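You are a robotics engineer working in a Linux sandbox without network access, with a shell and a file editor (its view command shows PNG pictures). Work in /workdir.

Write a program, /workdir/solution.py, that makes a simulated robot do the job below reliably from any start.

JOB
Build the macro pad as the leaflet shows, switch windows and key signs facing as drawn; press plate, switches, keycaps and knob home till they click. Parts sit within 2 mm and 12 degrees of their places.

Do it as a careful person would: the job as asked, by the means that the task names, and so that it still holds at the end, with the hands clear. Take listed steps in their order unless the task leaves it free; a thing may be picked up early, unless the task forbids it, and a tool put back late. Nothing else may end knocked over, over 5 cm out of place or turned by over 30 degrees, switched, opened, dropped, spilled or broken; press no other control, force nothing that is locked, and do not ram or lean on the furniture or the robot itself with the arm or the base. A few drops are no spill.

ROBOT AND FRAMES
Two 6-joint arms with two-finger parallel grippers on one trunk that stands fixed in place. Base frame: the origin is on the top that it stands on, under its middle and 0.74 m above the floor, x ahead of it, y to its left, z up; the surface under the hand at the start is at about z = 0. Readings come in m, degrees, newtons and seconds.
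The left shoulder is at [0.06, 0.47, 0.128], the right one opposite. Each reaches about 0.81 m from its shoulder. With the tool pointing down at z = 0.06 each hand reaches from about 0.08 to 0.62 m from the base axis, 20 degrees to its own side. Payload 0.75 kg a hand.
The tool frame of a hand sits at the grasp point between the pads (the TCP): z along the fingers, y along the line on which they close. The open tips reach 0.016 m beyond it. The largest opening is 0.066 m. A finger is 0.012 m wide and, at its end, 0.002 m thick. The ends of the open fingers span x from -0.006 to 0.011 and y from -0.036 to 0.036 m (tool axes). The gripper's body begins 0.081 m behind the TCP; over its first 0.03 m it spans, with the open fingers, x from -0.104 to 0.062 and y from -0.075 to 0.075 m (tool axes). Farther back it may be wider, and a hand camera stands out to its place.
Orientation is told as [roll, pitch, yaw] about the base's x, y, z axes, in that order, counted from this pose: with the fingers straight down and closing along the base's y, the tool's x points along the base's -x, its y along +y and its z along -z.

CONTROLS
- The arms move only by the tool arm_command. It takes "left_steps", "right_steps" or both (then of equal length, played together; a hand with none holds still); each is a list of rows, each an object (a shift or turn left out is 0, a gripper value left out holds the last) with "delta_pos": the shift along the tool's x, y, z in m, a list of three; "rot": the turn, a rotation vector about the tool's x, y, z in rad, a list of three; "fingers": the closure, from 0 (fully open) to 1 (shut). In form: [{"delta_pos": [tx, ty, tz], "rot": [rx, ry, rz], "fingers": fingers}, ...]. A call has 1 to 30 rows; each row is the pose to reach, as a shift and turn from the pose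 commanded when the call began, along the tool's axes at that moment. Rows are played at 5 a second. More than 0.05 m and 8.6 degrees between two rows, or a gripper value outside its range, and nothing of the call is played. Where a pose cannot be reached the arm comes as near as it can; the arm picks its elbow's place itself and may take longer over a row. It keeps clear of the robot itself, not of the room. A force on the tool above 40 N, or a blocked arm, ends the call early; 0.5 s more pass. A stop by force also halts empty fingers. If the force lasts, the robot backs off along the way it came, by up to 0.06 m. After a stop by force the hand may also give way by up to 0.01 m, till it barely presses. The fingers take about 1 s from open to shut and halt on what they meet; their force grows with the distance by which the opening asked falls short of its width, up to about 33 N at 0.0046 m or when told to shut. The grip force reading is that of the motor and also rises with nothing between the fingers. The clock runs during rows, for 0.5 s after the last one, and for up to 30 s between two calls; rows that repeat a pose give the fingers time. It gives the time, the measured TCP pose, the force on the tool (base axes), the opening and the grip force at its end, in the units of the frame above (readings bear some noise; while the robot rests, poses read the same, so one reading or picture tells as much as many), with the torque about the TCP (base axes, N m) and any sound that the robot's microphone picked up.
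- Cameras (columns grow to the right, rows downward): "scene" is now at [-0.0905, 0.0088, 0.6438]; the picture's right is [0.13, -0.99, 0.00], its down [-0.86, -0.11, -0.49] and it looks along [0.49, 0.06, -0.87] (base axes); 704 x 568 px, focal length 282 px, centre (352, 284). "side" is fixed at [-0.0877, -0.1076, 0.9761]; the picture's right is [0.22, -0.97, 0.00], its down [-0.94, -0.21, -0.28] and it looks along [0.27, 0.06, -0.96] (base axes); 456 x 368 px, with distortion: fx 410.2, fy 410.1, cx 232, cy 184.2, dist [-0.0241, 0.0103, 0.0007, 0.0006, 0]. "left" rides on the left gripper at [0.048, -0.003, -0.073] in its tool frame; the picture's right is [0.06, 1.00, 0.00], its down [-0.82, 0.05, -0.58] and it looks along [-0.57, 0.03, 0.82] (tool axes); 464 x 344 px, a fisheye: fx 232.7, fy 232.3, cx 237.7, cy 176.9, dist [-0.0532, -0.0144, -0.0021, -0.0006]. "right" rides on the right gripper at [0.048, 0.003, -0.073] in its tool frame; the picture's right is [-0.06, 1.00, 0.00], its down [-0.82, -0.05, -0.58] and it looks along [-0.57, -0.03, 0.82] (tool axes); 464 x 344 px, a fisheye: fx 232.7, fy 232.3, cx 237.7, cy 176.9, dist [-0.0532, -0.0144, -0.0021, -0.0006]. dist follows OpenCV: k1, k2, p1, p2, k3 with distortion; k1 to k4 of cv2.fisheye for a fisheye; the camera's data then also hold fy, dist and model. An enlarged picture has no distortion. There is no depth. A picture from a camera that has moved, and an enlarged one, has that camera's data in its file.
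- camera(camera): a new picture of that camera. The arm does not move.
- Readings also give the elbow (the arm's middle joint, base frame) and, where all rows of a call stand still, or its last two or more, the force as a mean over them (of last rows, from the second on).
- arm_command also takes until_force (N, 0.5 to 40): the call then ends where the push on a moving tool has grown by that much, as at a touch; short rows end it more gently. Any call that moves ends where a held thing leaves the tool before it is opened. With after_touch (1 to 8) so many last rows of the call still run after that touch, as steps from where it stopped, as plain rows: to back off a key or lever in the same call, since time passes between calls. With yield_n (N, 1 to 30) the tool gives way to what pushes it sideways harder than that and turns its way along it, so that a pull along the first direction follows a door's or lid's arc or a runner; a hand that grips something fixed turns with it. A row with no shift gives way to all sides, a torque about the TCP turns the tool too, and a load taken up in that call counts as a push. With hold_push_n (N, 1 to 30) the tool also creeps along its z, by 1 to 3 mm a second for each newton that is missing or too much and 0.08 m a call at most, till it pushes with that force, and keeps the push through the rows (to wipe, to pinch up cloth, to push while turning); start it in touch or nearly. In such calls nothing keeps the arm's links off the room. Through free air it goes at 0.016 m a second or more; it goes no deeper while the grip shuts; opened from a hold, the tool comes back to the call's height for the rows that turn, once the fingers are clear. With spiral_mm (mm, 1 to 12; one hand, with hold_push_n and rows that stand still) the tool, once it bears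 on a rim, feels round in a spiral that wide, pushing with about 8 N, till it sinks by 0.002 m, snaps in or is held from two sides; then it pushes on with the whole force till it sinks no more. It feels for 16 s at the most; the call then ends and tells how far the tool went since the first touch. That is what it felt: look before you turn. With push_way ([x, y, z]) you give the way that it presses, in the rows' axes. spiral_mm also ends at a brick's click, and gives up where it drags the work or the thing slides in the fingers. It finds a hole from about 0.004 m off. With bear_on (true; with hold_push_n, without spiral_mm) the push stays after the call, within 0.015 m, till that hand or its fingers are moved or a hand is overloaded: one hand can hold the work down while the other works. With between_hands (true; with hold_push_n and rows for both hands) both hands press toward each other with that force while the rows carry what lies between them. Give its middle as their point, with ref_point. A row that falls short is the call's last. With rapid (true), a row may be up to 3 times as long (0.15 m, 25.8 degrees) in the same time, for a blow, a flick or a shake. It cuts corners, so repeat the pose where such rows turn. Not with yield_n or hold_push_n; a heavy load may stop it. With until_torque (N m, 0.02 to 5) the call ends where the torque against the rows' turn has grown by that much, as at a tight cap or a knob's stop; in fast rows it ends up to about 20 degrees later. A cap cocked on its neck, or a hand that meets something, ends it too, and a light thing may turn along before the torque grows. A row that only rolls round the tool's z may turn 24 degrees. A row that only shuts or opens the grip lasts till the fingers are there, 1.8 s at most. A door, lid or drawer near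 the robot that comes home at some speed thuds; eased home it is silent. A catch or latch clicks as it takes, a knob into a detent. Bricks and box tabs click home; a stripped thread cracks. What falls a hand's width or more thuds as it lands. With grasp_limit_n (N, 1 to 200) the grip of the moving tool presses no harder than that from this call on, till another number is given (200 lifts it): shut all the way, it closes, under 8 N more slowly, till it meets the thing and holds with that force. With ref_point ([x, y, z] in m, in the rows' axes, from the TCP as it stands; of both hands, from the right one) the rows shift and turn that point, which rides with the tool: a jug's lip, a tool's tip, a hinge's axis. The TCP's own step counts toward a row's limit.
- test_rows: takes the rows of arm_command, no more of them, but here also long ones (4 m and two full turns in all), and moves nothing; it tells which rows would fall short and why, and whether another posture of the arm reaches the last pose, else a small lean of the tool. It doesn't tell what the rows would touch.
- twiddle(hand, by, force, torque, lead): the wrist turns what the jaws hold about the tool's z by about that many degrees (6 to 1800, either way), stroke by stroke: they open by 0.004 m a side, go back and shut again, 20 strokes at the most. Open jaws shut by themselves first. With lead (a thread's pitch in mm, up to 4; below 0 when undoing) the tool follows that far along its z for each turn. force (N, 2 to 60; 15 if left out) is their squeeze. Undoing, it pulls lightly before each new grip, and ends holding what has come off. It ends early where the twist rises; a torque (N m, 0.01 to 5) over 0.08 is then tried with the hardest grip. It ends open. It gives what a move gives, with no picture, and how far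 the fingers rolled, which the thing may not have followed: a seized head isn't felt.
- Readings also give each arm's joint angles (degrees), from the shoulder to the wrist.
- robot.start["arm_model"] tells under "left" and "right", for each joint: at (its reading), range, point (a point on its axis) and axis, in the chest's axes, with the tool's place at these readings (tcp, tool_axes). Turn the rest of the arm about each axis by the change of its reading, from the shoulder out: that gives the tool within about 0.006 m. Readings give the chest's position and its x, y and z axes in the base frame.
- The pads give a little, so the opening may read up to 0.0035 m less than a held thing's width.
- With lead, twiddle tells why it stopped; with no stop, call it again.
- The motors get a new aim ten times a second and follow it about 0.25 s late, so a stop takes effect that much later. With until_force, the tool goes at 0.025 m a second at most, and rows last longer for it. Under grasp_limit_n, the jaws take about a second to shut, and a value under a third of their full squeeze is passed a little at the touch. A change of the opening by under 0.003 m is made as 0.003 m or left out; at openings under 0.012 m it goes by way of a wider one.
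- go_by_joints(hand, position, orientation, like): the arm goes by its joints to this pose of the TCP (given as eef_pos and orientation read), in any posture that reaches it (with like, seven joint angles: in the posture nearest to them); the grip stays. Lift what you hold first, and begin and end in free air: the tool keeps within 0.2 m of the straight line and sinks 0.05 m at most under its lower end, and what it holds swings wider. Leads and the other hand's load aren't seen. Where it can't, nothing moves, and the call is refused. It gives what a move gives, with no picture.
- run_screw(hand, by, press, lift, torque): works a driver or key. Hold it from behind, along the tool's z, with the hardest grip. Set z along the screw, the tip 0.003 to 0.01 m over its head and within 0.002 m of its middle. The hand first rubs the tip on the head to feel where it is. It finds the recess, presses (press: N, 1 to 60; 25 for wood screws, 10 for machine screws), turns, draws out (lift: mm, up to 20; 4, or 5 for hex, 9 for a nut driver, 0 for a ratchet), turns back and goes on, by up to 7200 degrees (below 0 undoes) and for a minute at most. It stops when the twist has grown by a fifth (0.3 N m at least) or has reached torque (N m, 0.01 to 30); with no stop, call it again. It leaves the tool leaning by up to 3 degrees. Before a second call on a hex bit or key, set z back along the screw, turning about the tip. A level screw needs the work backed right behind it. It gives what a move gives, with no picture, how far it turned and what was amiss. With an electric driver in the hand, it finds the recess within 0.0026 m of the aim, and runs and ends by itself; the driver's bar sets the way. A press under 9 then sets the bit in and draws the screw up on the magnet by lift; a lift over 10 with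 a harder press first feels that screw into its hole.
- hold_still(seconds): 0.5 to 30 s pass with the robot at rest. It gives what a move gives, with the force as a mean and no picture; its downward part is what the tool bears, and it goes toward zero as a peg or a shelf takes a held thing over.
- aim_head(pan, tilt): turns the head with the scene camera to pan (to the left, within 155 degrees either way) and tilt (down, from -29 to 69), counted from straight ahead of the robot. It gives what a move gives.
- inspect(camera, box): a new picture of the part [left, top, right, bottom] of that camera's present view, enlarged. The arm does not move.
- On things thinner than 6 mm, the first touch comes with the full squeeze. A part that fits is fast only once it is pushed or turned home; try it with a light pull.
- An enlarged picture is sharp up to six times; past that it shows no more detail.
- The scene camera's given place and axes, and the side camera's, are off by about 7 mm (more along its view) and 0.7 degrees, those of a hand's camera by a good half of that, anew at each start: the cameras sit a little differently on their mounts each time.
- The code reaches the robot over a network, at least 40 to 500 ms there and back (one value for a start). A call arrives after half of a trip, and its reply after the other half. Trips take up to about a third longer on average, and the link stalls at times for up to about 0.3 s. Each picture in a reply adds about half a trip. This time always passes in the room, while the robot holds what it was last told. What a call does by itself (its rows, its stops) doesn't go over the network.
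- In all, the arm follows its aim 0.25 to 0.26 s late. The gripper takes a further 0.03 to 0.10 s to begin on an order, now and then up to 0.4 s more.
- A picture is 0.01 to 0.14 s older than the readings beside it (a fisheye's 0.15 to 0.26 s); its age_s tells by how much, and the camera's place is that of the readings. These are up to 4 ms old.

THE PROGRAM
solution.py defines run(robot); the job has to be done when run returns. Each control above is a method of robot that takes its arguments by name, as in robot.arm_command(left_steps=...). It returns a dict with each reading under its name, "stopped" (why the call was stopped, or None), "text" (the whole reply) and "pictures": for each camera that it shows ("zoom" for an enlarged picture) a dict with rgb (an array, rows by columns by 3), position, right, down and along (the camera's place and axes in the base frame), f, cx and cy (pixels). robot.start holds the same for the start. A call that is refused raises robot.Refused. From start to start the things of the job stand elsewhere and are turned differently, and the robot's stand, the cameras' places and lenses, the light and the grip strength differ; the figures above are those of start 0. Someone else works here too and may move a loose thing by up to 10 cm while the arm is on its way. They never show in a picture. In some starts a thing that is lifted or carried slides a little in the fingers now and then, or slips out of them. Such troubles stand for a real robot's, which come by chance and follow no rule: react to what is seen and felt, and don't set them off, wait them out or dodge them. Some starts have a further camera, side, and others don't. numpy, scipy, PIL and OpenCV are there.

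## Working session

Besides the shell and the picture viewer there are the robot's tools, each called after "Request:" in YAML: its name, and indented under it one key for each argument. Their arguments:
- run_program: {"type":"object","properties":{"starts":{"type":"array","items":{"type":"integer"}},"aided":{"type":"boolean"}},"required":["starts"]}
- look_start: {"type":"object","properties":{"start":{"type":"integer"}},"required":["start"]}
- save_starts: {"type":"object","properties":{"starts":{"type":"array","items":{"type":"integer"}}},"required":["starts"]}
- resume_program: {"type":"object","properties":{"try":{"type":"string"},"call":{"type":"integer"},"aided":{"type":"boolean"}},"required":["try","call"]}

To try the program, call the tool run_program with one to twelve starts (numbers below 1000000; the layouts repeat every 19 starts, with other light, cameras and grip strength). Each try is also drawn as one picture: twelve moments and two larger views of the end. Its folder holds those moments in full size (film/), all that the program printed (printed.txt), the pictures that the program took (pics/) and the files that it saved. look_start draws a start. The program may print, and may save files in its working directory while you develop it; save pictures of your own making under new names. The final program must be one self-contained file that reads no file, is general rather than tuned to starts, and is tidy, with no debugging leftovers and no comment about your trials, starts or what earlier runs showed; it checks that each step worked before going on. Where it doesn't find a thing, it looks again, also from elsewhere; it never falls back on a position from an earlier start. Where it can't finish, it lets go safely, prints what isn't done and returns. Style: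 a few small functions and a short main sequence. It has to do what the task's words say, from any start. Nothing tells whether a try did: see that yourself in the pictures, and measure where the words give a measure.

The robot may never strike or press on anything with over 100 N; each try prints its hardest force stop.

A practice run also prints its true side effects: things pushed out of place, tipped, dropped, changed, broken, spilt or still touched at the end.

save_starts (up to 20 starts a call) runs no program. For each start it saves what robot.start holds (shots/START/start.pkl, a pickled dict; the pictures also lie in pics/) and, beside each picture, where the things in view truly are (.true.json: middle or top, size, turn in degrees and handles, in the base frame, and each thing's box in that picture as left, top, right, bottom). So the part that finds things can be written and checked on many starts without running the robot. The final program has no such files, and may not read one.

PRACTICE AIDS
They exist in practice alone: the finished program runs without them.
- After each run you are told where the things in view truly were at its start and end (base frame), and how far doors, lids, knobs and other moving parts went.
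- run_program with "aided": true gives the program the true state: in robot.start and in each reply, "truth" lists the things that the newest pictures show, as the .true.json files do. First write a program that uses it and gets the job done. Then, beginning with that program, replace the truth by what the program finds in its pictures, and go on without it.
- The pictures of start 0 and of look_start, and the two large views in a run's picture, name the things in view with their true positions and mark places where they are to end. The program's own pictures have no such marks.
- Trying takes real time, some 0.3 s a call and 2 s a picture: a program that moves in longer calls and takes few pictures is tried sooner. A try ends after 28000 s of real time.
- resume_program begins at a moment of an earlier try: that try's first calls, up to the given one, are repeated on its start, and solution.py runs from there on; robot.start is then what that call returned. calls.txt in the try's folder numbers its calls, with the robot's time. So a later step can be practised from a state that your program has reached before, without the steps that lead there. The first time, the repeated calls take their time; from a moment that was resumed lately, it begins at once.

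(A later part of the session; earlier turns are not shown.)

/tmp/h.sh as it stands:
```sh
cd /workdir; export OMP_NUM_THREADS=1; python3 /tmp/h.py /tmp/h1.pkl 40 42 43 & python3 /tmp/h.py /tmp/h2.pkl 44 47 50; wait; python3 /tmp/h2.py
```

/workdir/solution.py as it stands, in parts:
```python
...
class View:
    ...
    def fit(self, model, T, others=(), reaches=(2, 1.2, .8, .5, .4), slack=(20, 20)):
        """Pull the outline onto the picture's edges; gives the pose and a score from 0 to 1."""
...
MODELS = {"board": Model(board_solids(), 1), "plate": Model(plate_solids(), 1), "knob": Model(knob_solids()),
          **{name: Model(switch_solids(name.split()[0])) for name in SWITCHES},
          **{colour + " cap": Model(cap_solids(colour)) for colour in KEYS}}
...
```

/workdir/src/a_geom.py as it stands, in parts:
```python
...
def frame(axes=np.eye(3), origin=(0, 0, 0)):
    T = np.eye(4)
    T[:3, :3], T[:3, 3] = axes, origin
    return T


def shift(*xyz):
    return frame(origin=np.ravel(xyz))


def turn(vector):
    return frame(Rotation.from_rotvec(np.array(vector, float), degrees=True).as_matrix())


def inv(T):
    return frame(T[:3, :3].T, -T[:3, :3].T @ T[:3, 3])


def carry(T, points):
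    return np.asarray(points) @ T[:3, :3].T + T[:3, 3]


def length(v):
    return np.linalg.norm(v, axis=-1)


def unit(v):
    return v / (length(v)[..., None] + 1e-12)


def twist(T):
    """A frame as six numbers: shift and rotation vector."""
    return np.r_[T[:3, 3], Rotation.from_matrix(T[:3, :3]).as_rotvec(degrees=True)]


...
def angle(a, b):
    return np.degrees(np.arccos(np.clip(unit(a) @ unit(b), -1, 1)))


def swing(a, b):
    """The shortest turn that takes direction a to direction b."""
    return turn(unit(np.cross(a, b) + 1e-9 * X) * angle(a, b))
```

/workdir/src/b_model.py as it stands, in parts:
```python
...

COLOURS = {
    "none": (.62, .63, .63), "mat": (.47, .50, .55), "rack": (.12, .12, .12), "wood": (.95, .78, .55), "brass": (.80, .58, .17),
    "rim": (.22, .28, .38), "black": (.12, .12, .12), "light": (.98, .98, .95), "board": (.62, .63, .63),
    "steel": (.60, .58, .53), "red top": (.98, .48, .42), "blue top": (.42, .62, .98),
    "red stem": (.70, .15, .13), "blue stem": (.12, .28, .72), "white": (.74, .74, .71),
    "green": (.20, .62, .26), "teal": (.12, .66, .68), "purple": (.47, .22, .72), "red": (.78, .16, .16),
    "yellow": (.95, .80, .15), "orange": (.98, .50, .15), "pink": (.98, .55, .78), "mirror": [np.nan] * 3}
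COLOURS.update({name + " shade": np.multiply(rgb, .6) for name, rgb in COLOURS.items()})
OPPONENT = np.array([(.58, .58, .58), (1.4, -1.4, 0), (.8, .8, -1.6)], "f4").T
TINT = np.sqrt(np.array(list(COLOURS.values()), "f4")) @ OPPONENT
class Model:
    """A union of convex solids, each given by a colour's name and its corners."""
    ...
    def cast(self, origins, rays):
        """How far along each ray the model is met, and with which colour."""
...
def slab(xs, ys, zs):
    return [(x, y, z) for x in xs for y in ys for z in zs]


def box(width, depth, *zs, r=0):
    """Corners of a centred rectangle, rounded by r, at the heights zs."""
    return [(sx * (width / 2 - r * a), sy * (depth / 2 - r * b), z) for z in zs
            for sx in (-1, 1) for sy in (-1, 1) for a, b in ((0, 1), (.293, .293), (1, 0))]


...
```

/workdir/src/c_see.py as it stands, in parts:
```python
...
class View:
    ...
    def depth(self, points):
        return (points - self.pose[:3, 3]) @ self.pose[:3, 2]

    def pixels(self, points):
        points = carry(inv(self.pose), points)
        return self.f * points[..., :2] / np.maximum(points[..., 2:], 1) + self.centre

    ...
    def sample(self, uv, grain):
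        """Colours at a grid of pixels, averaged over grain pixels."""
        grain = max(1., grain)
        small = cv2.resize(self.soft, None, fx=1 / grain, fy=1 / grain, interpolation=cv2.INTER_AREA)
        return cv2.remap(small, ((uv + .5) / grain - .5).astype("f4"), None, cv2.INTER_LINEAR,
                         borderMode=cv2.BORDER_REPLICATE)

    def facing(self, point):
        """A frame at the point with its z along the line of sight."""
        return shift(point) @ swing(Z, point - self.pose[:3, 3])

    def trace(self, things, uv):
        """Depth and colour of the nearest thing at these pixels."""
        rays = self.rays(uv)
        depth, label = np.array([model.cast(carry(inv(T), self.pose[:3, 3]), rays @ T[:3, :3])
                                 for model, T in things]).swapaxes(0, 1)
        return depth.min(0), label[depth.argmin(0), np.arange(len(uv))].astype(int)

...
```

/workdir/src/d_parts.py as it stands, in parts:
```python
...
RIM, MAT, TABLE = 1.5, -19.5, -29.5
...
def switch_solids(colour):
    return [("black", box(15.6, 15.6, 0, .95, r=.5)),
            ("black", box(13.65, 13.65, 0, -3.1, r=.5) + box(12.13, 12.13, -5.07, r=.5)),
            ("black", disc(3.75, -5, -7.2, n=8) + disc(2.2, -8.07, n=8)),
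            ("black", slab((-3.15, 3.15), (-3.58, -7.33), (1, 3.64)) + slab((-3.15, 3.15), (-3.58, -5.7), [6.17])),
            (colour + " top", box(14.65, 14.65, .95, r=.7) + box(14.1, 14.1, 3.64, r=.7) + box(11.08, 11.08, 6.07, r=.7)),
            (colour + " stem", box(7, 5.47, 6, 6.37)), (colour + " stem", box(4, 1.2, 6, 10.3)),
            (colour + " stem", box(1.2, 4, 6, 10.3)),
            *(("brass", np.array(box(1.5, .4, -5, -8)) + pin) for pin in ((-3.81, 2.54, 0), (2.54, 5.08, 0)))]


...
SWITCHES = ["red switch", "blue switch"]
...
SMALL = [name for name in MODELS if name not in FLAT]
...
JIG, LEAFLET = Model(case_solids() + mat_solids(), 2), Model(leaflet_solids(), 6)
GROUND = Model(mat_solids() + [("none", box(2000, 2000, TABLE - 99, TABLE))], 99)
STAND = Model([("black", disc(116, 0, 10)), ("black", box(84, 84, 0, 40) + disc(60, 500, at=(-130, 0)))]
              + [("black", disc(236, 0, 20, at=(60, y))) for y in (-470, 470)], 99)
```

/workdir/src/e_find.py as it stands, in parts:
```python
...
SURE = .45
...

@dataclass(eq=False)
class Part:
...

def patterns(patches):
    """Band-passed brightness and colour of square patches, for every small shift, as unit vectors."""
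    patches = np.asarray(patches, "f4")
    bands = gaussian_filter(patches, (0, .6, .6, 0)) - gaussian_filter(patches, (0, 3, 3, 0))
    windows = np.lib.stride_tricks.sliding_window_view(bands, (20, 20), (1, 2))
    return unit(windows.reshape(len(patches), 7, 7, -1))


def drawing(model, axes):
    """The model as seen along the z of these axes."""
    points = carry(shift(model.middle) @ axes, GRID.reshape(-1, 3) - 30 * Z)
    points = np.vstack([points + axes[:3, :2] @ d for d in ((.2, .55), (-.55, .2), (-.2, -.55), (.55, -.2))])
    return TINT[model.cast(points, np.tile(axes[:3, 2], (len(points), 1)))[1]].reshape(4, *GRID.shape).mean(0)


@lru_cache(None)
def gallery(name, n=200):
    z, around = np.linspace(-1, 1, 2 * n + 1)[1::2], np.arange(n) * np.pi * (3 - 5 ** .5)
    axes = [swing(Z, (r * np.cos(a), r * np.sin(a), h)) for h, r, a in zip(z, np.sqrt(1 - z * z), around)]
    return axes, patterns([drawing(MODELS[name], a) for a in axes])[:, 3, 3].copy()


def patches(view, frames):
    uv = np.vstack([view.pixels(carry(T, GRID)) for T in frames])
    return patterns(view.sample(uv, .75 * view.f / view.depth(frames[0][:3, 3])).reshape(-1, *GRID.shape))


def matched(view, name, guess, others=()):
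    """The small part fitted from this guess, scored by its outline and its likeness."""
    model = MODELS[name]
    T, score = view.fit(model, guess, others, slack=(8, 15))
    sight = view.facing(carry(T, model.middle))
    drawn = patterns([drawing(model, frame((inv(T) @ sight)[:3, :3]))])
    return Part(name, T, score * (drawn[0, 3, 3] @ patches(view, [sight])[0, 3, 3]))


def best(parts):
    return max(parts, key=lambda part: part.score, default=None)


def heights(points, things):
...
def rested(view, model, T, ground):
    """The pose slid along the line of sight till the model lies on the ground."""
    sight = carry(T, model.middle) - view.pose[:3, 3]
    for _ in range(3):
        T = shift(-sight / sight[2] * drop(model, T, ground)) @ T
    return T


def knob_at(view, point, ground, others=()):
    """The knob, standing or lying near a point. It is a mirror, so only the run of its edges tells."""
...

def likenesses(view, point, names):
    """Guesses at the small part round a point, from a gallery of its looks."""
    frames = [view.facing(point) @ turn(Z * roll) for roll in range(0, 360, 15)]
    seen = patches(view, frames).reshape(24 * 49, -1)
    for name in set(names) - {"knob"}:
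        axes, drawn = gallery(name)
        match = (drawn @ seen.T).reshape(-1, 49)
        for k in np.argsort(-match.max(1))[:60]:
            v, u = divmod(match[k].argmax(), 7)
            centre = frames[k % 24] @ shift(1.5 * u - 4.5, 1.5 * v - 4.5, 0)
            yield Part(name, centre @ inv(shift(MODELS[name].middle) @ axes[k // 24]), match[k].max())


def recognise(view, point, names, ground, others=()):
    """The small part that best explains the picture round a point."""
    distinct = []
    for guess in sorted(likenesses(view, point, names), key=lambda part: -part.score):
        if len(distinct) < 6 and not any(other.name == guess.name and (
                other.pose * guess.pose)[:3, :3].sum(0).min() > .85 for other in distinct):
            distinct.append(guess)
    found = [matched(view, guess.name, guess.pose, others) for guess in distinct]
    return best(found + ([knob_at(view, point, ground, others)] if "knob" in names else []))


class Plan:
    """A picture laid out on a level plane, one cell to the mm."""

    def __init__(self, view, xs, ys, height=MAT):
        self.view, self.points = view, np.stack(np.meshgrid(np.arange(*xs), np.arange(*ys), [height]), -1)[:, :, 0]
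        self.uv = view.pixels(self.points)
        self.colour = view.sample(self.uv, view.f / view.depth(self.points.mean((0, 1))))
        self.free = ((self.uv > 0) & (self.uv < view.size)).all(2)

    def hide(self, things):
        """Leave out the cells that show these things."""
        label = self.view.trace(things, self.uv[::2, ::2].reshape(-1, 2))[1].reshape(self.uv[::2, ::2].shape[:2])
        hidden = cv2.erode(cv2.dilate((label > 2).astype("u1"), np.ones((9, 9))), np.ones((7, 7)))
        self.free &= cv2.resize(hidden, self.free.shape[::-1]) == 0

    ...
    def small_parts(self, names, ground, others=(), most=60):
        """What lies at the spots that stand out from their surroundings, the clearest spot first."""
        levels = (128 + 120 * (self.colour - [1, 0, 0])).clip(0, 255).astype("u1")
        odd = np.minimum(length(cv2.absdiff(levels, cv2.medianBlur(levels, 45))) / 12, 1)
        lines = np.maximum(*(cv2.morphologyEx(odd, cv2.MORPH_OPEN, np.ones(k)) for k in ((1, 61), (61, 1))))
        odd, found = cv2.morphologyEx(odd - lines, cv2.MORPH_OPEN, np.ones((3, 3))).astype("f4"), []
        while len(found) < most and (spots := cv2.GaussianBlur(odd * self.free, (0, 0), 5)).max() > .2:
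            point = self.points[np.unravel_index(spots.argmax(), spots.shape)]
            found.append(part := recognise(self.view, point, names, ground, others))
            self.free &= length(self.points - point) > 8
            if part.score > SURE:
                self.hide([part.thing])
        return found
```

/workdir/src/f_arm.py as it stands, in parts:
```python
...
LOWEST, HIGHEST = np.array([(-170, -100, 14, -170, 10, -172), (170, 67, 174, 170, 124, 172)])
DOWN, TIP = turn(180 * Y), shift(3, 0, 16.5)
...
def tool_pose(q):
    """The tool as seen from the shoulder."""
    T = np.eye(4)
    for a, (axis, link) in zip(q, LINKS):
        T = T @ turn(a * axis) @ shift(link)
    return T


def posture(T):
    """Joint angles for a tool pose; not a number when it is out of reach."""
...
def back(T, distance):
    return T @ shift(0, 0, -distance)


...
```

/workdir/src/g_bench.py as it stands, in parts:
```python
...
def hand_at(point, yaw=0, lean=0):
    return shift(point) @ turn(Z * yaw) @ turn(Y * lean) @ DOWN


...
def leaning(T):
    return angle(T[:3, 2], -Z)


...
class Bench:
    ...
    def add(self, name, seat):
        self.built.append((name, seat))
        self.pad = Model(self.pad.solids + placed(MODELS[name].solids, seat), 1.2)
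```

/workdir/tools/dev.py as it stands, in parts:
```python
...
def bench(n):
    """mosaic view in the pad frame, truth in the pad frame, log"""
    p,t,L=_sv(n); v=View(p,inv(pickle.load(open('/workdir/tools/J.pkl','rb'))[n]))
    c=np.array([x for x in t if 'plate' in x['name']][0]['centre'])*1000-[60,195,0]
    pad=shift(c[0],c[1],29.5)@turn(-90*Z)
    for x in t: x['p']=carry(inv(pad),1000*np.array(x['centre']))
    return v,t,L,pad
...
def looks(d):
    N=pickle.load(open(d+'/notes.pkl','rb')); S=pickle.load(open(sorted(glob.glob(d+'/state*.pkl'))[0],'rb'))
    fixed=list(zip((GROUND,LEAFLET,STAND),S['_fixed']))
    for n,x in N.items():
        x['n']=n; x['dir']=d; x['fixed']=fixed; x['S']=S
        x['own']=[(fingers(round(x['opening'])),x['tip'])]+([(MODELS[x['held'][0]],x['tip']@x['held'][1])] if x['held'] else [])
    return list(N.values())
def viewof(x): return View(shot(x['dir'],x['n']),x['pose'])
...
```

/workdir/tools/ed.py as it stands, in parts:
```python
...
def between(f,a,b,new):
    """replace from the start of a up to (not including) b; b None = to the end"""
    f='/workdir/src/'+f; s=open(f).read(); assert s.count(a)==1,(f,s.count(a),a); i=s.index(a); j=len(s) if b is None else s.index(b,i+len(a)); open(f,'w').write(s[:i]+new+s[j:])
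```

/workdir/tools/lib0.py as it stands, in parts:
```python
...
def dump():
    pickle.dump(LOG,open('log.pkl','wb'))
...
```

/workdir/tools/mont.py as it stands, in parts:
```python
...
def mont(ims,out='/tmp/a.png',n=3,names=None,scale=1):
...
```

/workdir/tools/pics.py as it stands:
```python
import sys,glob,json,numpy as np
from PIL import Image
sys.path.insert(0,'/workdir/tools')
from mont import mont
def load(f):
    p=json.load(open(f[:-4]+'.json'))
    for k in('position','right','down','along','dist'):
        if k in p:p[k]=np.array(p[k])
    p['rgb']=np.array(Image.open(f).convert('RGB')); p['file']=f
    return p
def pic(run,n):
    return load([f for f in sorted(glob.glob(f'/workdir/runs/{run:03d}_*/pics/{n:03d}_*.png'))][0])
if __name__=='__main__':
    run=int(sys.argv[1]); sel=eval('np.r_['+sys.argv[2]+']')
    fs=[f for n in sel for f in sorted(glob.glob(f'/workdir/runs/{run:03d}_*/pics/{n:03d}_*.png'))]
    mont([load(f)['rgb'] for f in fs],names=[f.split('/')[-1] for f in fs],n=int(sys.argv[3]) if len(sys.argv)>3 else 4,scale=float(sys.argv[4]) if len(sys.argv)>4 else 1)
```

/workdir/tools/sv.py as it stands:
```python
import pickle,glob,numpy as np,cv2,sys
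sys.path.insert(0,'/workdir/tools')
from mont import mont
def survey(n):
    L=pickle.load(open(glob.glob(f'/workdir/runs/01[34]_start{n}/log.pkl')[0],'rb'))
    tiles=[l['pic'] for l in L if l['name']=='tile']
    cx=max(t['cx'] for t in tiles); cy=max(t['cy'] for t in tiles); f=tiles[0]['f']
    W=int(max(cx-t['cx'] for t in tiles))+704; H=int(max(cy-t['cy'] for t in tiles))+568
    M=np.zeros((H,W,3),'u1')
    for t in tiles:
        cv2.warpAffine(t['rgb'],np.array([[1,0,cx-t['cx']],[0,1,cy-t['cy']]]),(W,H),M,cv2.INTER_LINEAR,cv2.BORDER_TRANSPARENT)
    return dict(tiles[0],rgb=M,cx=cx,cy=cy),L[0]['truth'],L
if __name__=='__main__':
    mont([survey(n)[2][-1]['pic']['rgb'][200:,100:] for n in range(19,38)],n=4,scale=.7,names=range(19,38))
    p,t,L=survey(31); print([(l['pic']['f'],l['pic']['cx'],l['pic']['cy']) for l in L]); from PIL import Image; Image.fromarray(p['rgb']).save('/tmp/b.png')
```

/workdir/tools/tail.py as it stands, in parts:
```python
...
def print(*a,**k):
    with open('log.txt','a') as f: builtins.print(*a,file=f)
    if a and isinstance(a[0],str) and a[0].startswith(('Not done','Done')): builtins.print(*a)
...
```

View /tmp/a.png

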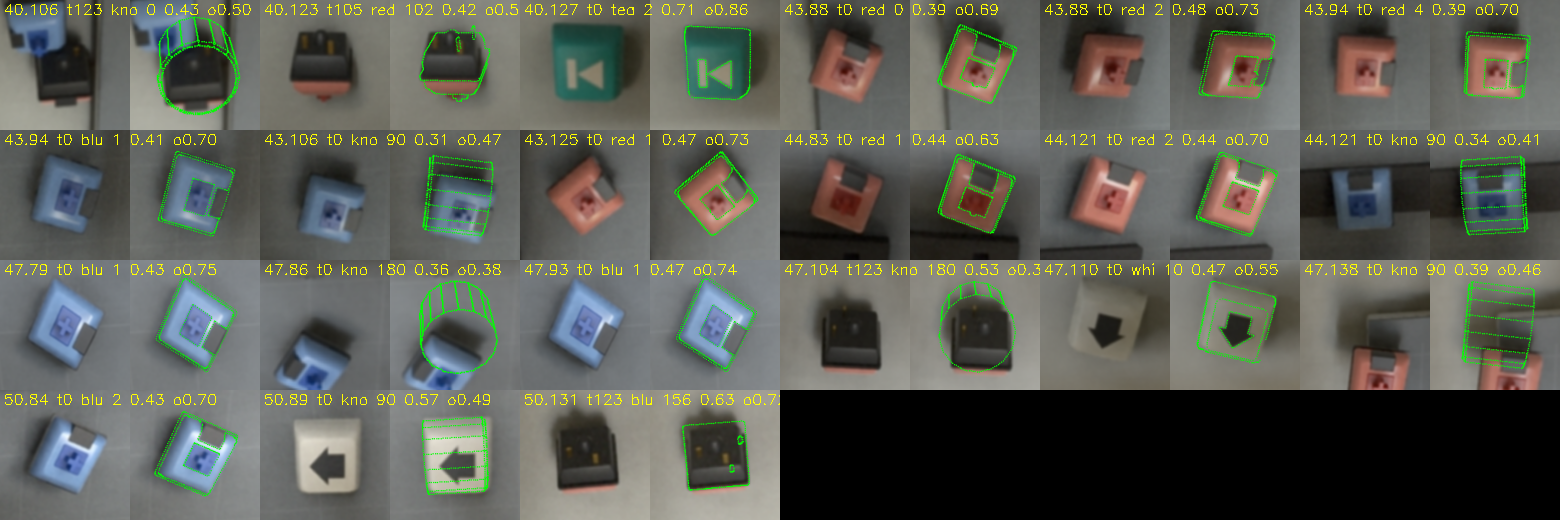

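```bash
cd /workdir; cat > /tmp/c2.py <<'E'
exec(open('tools/dev.py').read())
for nm,com in (('red switch',(0,0,.5)),('red cap',(0,0,6))):
    M=MODELS[nm]; P=np.unique(ConvexHull(M.corners).equations.round(3),axis=0); n=P[:,:3]; d=-(n@com+P[:,3])
    st=(d[:,None]*(n@n.T)<=d+.01).all(1); print(nm,len(P),[(round(angle(a,-Z)),round(np.degrees(np.arctan2(a[1],a[0])))) for a in n[st]])
R=pickle.load(open('/tmp/h1.pkl','rb'))+pickle.load(open('/tmp/h2.pkl','rb')); L={d:{x['n']:x for x in looks(d)} for d in {r[0] for r in R}}
from collections import defaultdict
C=defaultdict(list); tl=[]
for d,n,name,q,tilt,kn,T,sc,s in R:
    if kn!=name or abs(angle(T[:3,2],Z)-tilt)>8: continue
    if tilt: tl.append((tilt,round(np.degrees(np.arctan2(-T[2,1],-T[2,0])))))
    v=viewof(L[d][n]); M=MODELS[name]; c=v.pixels(carry(T,M.middle)); r=15*v.f/v.depth(T[:3,3])
    uv=np.stack(np.meshgrid(np.arange(-r,r),np.arange(-r,r)),-1)+c; sh=uv.shape[:2]
    M2=Model(M.solids); M2.labels=list(range(1,len(M.solids)+1)); lab=v.trace([(M2,T)],uv.reshape(-1,2))[1].reshape(sh)
    col=v.sample(uv,1)@np.linalg.inv(OPPONENT); bg=np.median(col[lab==0],0)
    for i in range(len(M.solids)):
        m=cv2.erode((lab==i+1).astype('u1'),np.ones((2,2)))>0
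        if m.sum()>8: C[name,i,M.solids[i][0]].append((col[m].mean(0)/bg)**2*COLOURS['none'])
print(sorted(set(tl)))
for k in sorted(C): print(k,len(C[k]),np.median(C[k],0),np.std(C[k],0).mean().round(2),np.array(COLOURS[k[2]]))
E
OMP_NUM_THREADS=1 python3 /tmp/c2.py
```

```text
red switch 109 [(90, 180), (106, -180), (73, -180), (122, 180), (143, -135), (143, 135), (40, 112), (90, -90), (100, -90), (73, -90), (123, -90), (31, -90), (0, -180), (180, -180), (122, 90), (72, 90), (73, 90), (106, 90), (90, 90), (24, -22), (143, -45), (143, 45), (47, 0), (122, 0), (73, 0), (106, 0), (90, 0)]
red cap 82 [(102, 180), (0, -162), (0, 162), (0, -135), (0, 135), (0, -108), (0, 108), (102, -90), (0, 180), (180, -180), (102, 90), (0, -72), (0, 72), (0, -45), (0, 45), (0, -18), (0, 18), (102, 0)]
[(31, -4), (31, 0), (31, 1), (35, 90), (35, 93), (37, -145), (38, 177), (73, 90), (90, 90), (105, -12), (105, 179), (123, -180), (123, -90), (123, 90), (123, 91), (123, 180)]
('blue switch', 0, 'black') 26 [0.32 0.36 0.4 ] 0.12 [0.12 0.12 0.12]
('blue switch', 1, 'black') 7 [0.19 0.18 0.17] 0.06 [0.12 0.12 0.12]
('blue switch', 2, 'black') 5 [0.21 0.2  0.19] 0.08 [0.12 0.12 0.12]
('blue switch', 3, 'black') 24 [0.28 0.31 0.36] 0.11 [0.12 0.12 0.12]
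('blue switch', 4, 'blue top') 26 [0.59 0.76 1.  ] 0.14 [0.42 0.62 0.98]
('blue switch', 5, 'blue stem') 21 [0.29 0.45 0.87] 0.14 [0.12 0.28 0.72]
('blue switch', 6, 'blue stem') 23 [0.25 0.39 0.79] 0.17 [0.12 0.28 0.72]
('blue switch', 7, 'blue stem') 24 [0.27 0.42 0.77] 0.16 [0.12 0.28 0.72]
('blue switch', 8, 'brass') 3 [0.31 0.25 0.2 ] 0.1 [0.8  0.58 0.17]
('blue switch', 9, 'brass') 4 [0.33 0.28 0.23] 0.13 [0.8  0.58 0.17]
('green cap', 0, 'light') 7 [1.41 1.37 1.22] 0.24 [0.98 0.98 0.95]
('green cap', 1, 'green') 7 [0.28 0.55 0.26] 0.09 [0.2  0.62 0.26]
('green cap', 2, 'green') 7 [0.45 0.82 0.44] 0.11 [0.2  0.62 0.26]
('purple cap', 0, 'light') 6 [1.55 1.48 1.39] 0.24 [0.98 0.98 0.95]
('purple cap', 1, 'light') 6 [1.54 1.47 1.38] 0.29 [0.98 0.98 0.95]
('purple cap', 2, 'purple') 6 [0.56 0.33 0.67] 0.06 [0.47 0.22 0.72]
('purple cap', 3, 'purple') 6 [0.79 0.49 0.94] 0.11 [0.47 0.22 0.72]
('red cap', 0, 'light') 7 [1.05 1.06 0.99] 0.11 [0.98 0.98 0.95]
('red cap', 1, 'light') 7 [1.09 1.08 1.07] 0.18 [0.98 0.98 0.95]
('red cap', 2, 'red') 7 [0.6  0.22 0.19] 0.07 [0.78 0.16 0.16]
('red cap', 3, 'red') 7 [0.75 0.29 0.26] 0.06 [0.78 0.16 0.16]
('red switch', 0, 'black') 21 [0.35 0.25 0.21] 0.12 [0.12 0.12 0.12]
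('red switch', 1, 'black') 8 [0.18 0.19 0.18] 0.09 [0.12 0.12 0.12]
('red switch', 2, 'black') 5 [0.18 0.18 0.18] 0.09 [0.12 0.12 0.12]
('red switch', 3, 'black') 18 [0.35 0.3  0.28] 0.16 [0.12 0.12 0.12]
('red switch', 4, 'red top') 21 [1.01 0.59 0.51] 0.17 [0.98 0.48 0.42]
('red switch', 5, 'red stem') 16 [0.85 0.35 0.31] 0.17 [0.7  0.15 0.13]
('red switch', 6, 'red stem') 19 [0.85 0.33 0.29] 0.17 [0.7  0.15 0.13]
('red switch', 7, 'red stem') 18 [0.84 0.32 0.26] 0.16 [0.7  0.15 0.13]
('red switch', 8, 'brass') 3 [0.68 0.53 0.24] 0.24 [0.8  0.58 0.17]
('red switch', 9, 'brass') 4 [0.66 0.58 0.38] 0.23 [0.8  0.58 0.17]
('teal cap', 0, 'light') 7 [1.01 1.04 1.04] 0.23 [0.98 0.98 0.95]
('teal cap', 1, 'light') 7 [0.99 1.07 1.1 ] 0.23 [0.98 0.98 0.95]
('teal cap', 2, 'teal') 7 [0.19 0.57 0.58] 0.1 [0.12 0.66 0.68]
('teal cap', 3, 'teal') 7 [0.25 0.71 0.73] 0.13 [0.12 0.66 0.68]
('white cap', 0, 'black') 2 [0.43 0.43 0.43] 0.13 [0.12 0.12 0.12]
('white cap', 1, 'black') 2 [0.36 0.37 0.37] 0.15 [0.12 0.12 0.12]
('white cap', 2, 'white') 2 [0.73 0.71 0.66] 0.1 [0.74 0.74 0.71]
('white cap', 3, 'light') 2 [1.07 1.04 0.99] 0.19 [0.98 0.98 0.95]
('yellow cap', 0, 'black') 7 [0.32 0.31 0.21] 0.1 [0.12 0.12 0.12]
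('yellow cap', 1, 'black') 7 [0.31 0.29 0.21] 0.08 [0.12 0.12 0.12]
('yellow cap', 2, 'yellow') 7 [0.75 0.66 0.19] 0.13 [0.95 0.8  0.15]
('yellow cap', 3, 'yellow') 7 [1.09 0.96 0.26] 0.17 [0.95 0.8  0.15]
```

```bash
cd /workdir; python3 - <<'E'
import sys; sys.path.insert(0,'tools'); from ed import *
between('b_model.py','COLOURS = {','COLOURS.update','''COLOURS = {
    "none": (.62, .63, .63), "mat": (.47, .50, .55), "rack": (.12, .12, .12), "wood": (.95, .78, .55),
    "brass": (.80, .58, .17), "rim": (.22, .28, .38), "black": (.14, .14, .14), "window": (.30, .30, .30),
    "light": (1.1, 1.1, 1.05), "board": (.62, .63, .63), "steel": (.60, .58, .53), "mirror": [np.nan] * 3,
    "red top": (1, .56, .48), "blue top": (.54, .72, 1), "red stem": (.80, .28, .25), "blue stem": (.23, .39, .79),
    "white": (.74, .73, .69), "green": (.28, .64, .30), "teal": (.18, .64, .66), "purple": (.58, .33, .75),
    "red": (.70, .21, .19), "yellow": (.92, .79, .20), "orange": (.95, .52, .19), "pink": (.98, .58, .78)}
''')
sub('d_parts.py','''("black", slab((-3.15, 3.15), (-3.58, -7.33)''','''("window", slab((-3.15, 3.15), (-3.58, -7.33)''')
between('e_find.py','SURE = ','@dataclass','''SURE, SPAN = .45, 11
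GRID = np.stack(np.meshgrid(*[1.5 * (np.arange(19 + SPAN) - 9 - SPAN // 2 - .5)] * 2, [0]), -1)[:, :, 0]
INNER = GRID[2:-2, 2:-2]


''')
between('e_find.py','def patterns(','def best(','''def patterns(patches):
    """Band-passed brightness and colour of square patches, for every shift of a window, as unit vectors."""
    patches = np.asarray(patches, "f4")
    bands = gaussian_filter(patches, (0, .6, .6, 0)) - gaussian_filter(patches, (0, 3, 3, 0))
    windows = np.lib.stride_tricks.sliding_window_view(bands, (20, 20), (1, 2))
    return unit(windows.reshape(*windows.shape[:3], -1))


def drawing(model, axes):
    """The pattern of the model as seen along the z of these axes."""
    points = carry(shift(model.middle) @ axes, INNER.reshape(-1, 3) - 30 * Z)
    points = np.vstack([points + axes[:3, :2] @ d for d in ((.2, .55), (-.55, .2), (-.2, -.55), (.55, -.2))])
    labels = model.cast(points, np.tile(axes[:3, 2], (len(points), 1)))[1]
    return patterns([TINT[labels].reshape(4, *INNER.shape).mean(0)])[0, 3, 3]


@lru_cache(None)
def gallery(name, n=200):
    z, around = np.linspace(-1, 1, 2 * n + 1)[1::2], np.arange(n) * np.pi * (3 - 5 ** .5)
    axes = [swing(Z, (r * np.cos(a), r * np.sin(a), h)) for h, r, a in zip(z, np.sqrt(1 - z * z), around)]
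    return axes, np.array([drawing(MODELS[name], a) for a in axes])


def patches(view, frames):
    uv = np.vstack([view.pixels(carry(T, GRID)) for T in frames])
    return patterns(view.sample(uv, .75 * view.f / view.depth(frames[0][:3, 3])).reshape(-1, *GRID.shape))


def rest_near(name, T):
    """The turn that takes the part into the nearest pose in which it rests on a level top."""
    tilts = (0, 31, 73, 90, 106, 123) if name in SWITCHES else (0, 102, 180)
    ups = np.array([(turn(Z * side) @ turn(X * tilt))[:3, 2] for tilt in tilts for side in range(0, 360, 90)])
    return swing(T[:3, :3] @ ups[np.argmax(ups @ T[2, :3])], Z)


def matched(view, name, guess, others=()):
    """The small part fitted from this guess, scored by its outline, its likeness and how well it rests."""
    model = MODELS[name]
    T, score = view.fit(model, guess, others, slack=(8, 15))
    sight = view.facing(carry(T, model.middle))
    score *= drawing(model, frame((inv(T) @ sight)[:3, :3])) @ patches(view, [sight])[0, SPAN // 2, SPAN // 2]
    return Part(name, T, score * np.interp(length(twist(rest_near(name, T))), (4, 12), (1, .85)))


''')
between('e_find.py','def likenesses(','class Plan','''def likenesses(view, point, names):
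    """Guesses at the small part round a point, from a gallery of its looks."""
    frames = [view.facing(point) @ turn(Z * roll) for roll in range(0, 360, 15)]
    seen = patches(view, frames).reshape(24 * SPAN ** 2, -1)
    for name in (name for name in names if name != "knob"):
        axes, drawn = gallery(name)
        match = (drawn @ seen.T).reshape(-1, SPAN ** 2)
        for k in np.argsort(-match.max(1))[:40]:
            v, u = 1.5 * (np.array(divmod(match[k].argmax(), SPAN)) - SPAN // 2)
            T, centred = frames[k % 24] @ shift(u, v, 0) @ inv(axes[k // 24]), shift(-MODELS[name].middle)
            rest = rest_near(name, T)
            yield Part(name, T @ centred, match[k].max() - .1)
            yield Part(name, shift(T[:3, 3]) @ rest @ frame(T[:3, :3]) @ centred, match[k].max() - length(twist(rest)) / 150)


def recognise(view, point, names, ground, others=()):
    """The small part that best explains the picture round a point."""
    distinct = []
    for guess in sorted(likenesses(view, point, names), key=lambda part: -part.score):
        if len(distinct) < 7 and not any(other.name == guess.name and (
                other.pose * guess.pose)[:3, :3].sum(0).min() > .96 for other in distinct):
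            distinct.append(guess)
    found = [matched(view, guess.name, guess.pose, others) for guess in distinct]
    if "knob" in names and all(part.score < SURE for part in found):
        found.append(knob_at(view, point, ground, others))
    return best(found)


''')
E
bash /tmp/h.sh
```

```text
('switch', False) 35 [0.44 0.48 0.57 0.75]
('cap', False) 29 [0.74 0.77 0.83 0.87]
('switch', True) 16 [0.5  0.52 0.64 0.8 ]
('white', False) 3 [0.57 0.58 0.62 0.67]
('cap', True) 4 [0.56 0.56 0.59 0.63]
[ 0.14 -0.34  0.38] [1.3  2.26 2.13] 15 of 92
```

View /tmp/a.png

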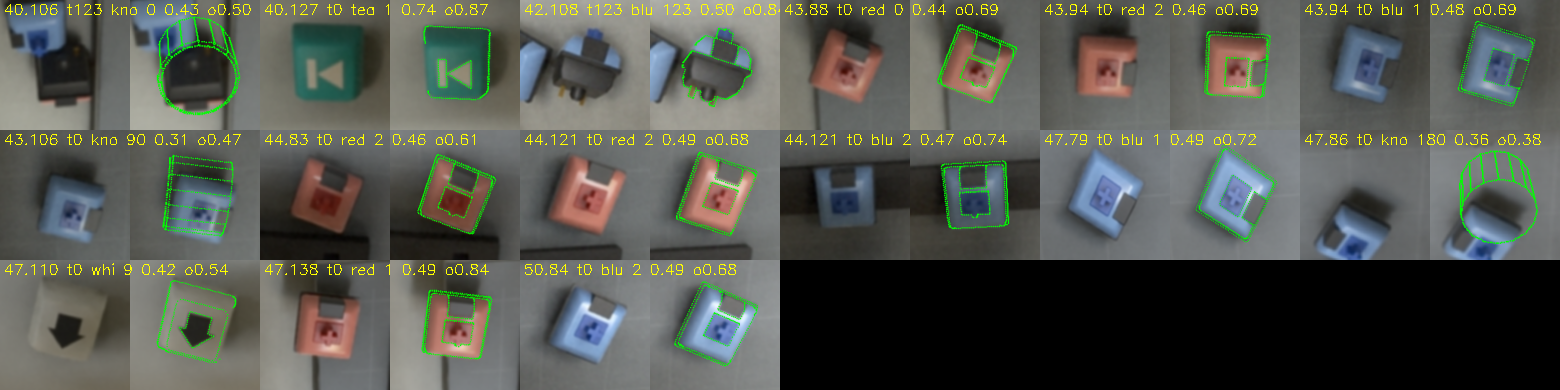

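```bash
cd /workdir; python3 - <<'E'
import sys; sys.path.insert(0,'tools'); from ed import *
sub('d_parts.py','''[("black", box(15.6, 15.6, 0, .95, r=.5)),''','''[("black", box(15.6, 15.6, 0, .9, r=.5)), ("window", box(15.6, 15.6, .9, .95, r=.5)),''')
sub('e_find.py','SURE, SPAN = .45, 11','SURE, SPAN = .4, 11')
sub('e_find.py','''        return found
''','''        found.sort(key=lambda part: -part.score)
        return [part for i, part in enumerate(found) if all(length(part.middle - other.middle) > 11 for other in found[:i])]
''')
E
cat > /tmp/s.py <<'E'
exec(open('tools/dev.py').read())
F={**pickle.load(open('/tmp/flat19.pkl','rb')),**pickle.load(open('/tmp/flat29.pkl','rb'))}; I=np.eye(4); OUT={}; G=[(GROUND,I)]
KN={19:(35,55),20:(-40,70),21:(-43,58),22:(77,100),23:(12,110),24:(-155,110),25:(157,152),26:(-118,115),27:(-87,65),28:(80,92),29:(-17,107),30:(26,65),31:(153,125),32:(-124,125),33:(170,40),34:(-45,73),35:(35,137),36:(14,61),37:(53,135)}
for n in map(int,sys.argv[1:]):
    v,t,L,pad=bench(n); t0=time.time(); P=Plan(v,(-400,450),(-310,260),MAT+5); big=[(JIG,I),(LEAFLET,F[n][0]),(STAND,inv(pad))]+[(MODELS[a],T) for a,T,_ in F[n][1]]
    P.hide(big); K=P.small_parts(SMALL,G)
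    for k in K: k.pose=rested(v,*k.thing,G)
    out=[]; used=set()
    for x in t[2:]+[dict(name='knob',p=np.r_[KN[n],-12],tilt=90*(n==25))]:
        name=x['name'].replace('pad ','').replace('keycap','cap'); d=[length(k.middle-x['p']) for k in K]; i=np.argmin(d); k=K[i]; used.add(i) if d[i]<14 else 0
        tl=angle(k.pose[:3,2],Z)
        if d[i]>4 or k.name!=name or abs(tl-x['tilt'])>12 or k.score<.4: out.append(f"[{name} t{x['tilt']}: {k.name} d{d[i]:.0f} t{tl:.0f} {k.score:.2f}]")
    print(n,len(K),'%.0fs'%(time.time()-t0),*out,'| rest:',*[f'{k.name[:4]} {k.score:.2f}' for i,k in enumerate(K) if i not in used and k.score>.36][:9],flush=True)
    OUT[n]=[(k.name,k.pose,k.score) for k in K]
pickle.dump(OUT,open(f'/tmp/small{sys.argv[1]}.pkl','wb'))
E
export OMP_NUM_THREADS=1; (python3 /tmp/s.py 19 20 21 22 23 24 25 26 27 28 > /tmp/s1.txt 2>&1 & python3 /tmp/s.py 29 30 31 32 33 34 35 36 37 > /tmp/s2.txt 2>&1; wait); cat /tmp/s1.txt /tmp/s2.txt
```

```text
19 45 62s [red switch t31: red switch d2 t34 0.37] [blue switch t0: blue switch d5 t2 0.52] [knob t0: knob d3 t90 0.34] | rest: oran 0.88 pink 0.70 knob 0.49 knob 0.47 knob 0.42 knob 0.39 knob 0.39 knob 0.37 knob 0.36
20 36 58s [blue switch t123: knob d4 t90 0.41] [knob t0: knob d2 t90 0.33] | rest: oran 0.85 pink 0.46 knob 0.45 knob 0.40
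21 38 58s [red switch t123: red switch d12 t122 0.44] [blue switch t123: knob d3 t90 0.53] [knob t0: knob d6 t90 0.32] | rest: oran 0.82 pink 0.63 knob 0.44 knob 0.38 knob 0.37
22 37 49s [white cap t0: knob d4 t90 0.60] [yellow cap t0: purple cap d121 t1 0.76] [knob t0: knob d5 t90 0.36] | rest: oran 0.81 pink 0.50 knob 0.46 knob 0.36
23 36 52s [red switch t123: knob d4 t90 0.46] [blue switch t31: knob d12 t180 0.42] [blue switch t123: knob d8 t180 0.42] [blue switch t123: blue switch d2 t123 0.35] [white cap t180: knob d4 t90 0.58] [knob t0: knob d3 t0 0.35] | rest: oran 0.81 pink 0.48 knob 0.42 knob 0.41 knob 0.40 knob 0.39 knob 0.37
24 39 50s [blue switch t105: blue switch d1 t126 0.70] [blue switch t123: blue switch d11 t126 0.72] [blue switch t32: knob d4 t90 0.42] [knob t0: knob d6 t0 0.38] | rest: oran 0.82 pink 0.50 knob 0.47 knob 0.41
25 41 51s [red switch t0: red switch d5 t3 0.50] [blue switch t0: blue switch d6 t25 0.49] [knob t90: knob d10 t90 0.43] | rest: oran 0.82 pink 0.50 knob 0.37 knob 0.37 red  0.37
26 40 49s [red switch t90: red switch d12 t89 0.60] | rest: oran 0.59 pink 0.52 knob 0.48 knob 0.40 knob 0.38 knob 0.36
27 31 54s [knob t0: knob d6 t90 0.33] | rest: oran 0.84 knob 0.50 knob 0.42 knob 0.38 knob 0.36
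28 40 56s [white cap t0: knob d4 t90 0.51] [knob t0: knob d6 t90 0.35] | rest: oran 0.83 pink 0.57 knob 0.39 knob 0.37 knob 0.37 knob 0.36 knob 0.36 red  0.36
29 38 61s [white cap t0: knob d4 t90 0.53] [knob t0: knob d7 t90 0.32] | rest: oran 0.82 pink 0.68 knob 0.48 knob 0.39 knob 0.36
30 36 58s [blue switch t105: knob d4 t90 0.43] [white cap t0: knob d2 t0 0.59] [knob t0: knob d5 t90 0.30] | rest: oran 0.84 knob 0.41 knob 0.36
31 38 59s [knob t0: knob d2 t90 0.46] | rest: oran 0.79 pink 0.59 knob 0.52 knob 0.50 knob 0.48 knob 0.41 red  0.38 knob 0.37
32 44 50s [red switch t24: knob d4 t90 0.42] [knob t0: knob d2 t90 0.39] | rest: oran 0.84 knob 0.49 knob 0.49 knob 0.45 knob 0.45 pink 0.44 knob 0.38 knob 0.38 knob 0.36
33 39 49s [white cap t180: knob d3 t90 0.54] [knob t0: knob d5 t180 0.50] | rest: oran 0.84 knob 0.56 knob 0.54 knob 0.40 knob 0.38 knob 0.37 knob 0.37 knob 0.37 knob 0.37
34 38 49s [knob t0: knob d4 t90 0.32] | rest: oran 0.84 pink 0.65 knob 0.47
35 45 52s [red switch t31: red switch d2 t4 0.49] [knob t0: knob d5 t90 0.31] | rest: oran 0.87 pink 0.64 red  0.54 knob 0.54 knob 0.44 knob 0.43 knob 0.43 knob 0.37 knob 0.37
36 38 49s [red switch t0: red switch d3 t34 0.36] [blue switch t0: blue switch d7 t24 0.50] [knob t0: knob d1 t0 0.39] | rest: oran 0.85 pink 0.56 knob 0.44 knob 0.37 knob 0.37 knob 0.37 knob 0.36
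37 39 53s [knob t0: knob d12 t180 0.40] | rest: oran 0.72 pink 0.60 knob 0.52
```

```bash
cd /workdir; cat > /tmp/s3.py <<'E'
exec(open('tools/dev.py').read())
O={**pickle.load(open('/tmp/small19.pkl','rb')),**pickle.load(open('/tmp/small29.pkl','rb'))}; ims=[]
for n in map(int,sys.argv[1:]):
    v,t,L,pad=bench(n); P=Plan(v,(-400,450),(-310,260),MAT+5); im=(255*np.clip(P.colour@np.linalg.inv(OPPONENT),0,1)**1.6).astype('u1')[::-1].copy()
    for name,T,s in O[n]:
        m=carry(T,MODELS[name].middle); u=(v.pixels(m)-P.uv.reshape(-1,2)); k=np.unravel_index(length(u).argmin(),P.uv.shape[:2]); c=(int(k[1]),569-int(k[0]))
        cv2.circle(im,c,13,(255,0,255) if name=='knob' else (0,255,0),1); cv2.putText(im,'%d'%(100*s),(c[0]+12,c[1]-6),0,.35,(255,255,0),1)
    ims.append(im); print([(x['name'],x['p']) for x in t if 'yellow' in x['name']])
mont(ims,n=2,scale=.95)
E
python3 /tmp/s3.py 22 33
```

```text
[('yellow pad keycap', array([  74. , -245. ,  -23.5]))]
[('yellow pad keycap', array([ 44. , -94. , -13.5]))]
```

View /tmp/a.png

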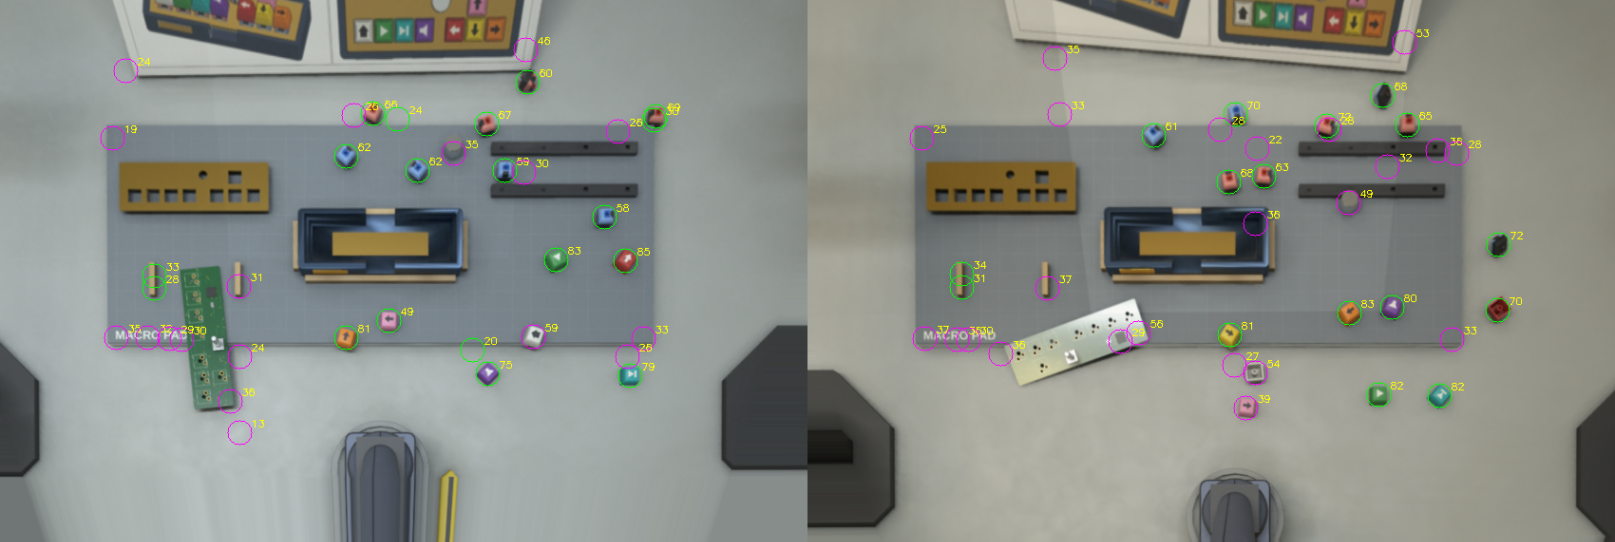

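```bash
cd /workdir; cat > /tmp/d.py <<'E'
exec(open('tools/dev.py').read())
rng=np.random.default_rng(0); S=shift(60,470,128); R=[]
def rz(T): return shift(Z*max(0,85+216-back(T,216)[2,3]))@T
for i in range(1500):
    Ts=[rz(hand_at((rng.uniform(150,350),rng.uniform(-100,400),0),rng.uniform(0,360),rng.choice([0,0,42,-42,20]))) for _ in range(2)]
    q=[posture(inv(S)@T@inv(TIP)) for T in Ts]
    if not all(((a>LOWEST)&(a<HIGHEST)).all() for a in q): continue
    P=np.array([(S@tool_pose(a)@TIP)[:3,3] for a in np.linspace(*q,11)]); d=unit(P[-1]-P[0]); off=(P-P[0])-np.outer((P-P[0])@d,d)
    R.append((length(P[-1]-P[0]),P[:,2].min()-85,P[:,0].max()-P[[0,-1],0].max(),P[[0,-1],0].min()-P[:,0].min(),max(leaning(T) for T in Ts)))
R=np.array(R); print(len(R))
for m in (R[:,4]<1,R[:,4]>1): print(np.percentile(R[m],[0,5,50,95,100],axis=0))
E
python3 /tmp/d.py
```

```text
1109
[[  5.87  -0.     0.     0.     0.  ]
 [ 50.81  -0.     0.     0.     0.  ]
 [159.63  -0.     0.     0.     0.  ]
 [372.32   0.    38.21   0.     0.  ]
 [474.94   0.   103.84   1.45   0.  ]]
[[  9.3   -0.87   0.     0.    20.  ]
 [ 58.86  -0.     0.     0.    20.  ]
 [165.46   0.     0.     0.    42.  ]
 [379.87  55.48  33.56   7.13  42.  ]
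 [483.46  55.48 104.41  54.48  42.  ]]
```

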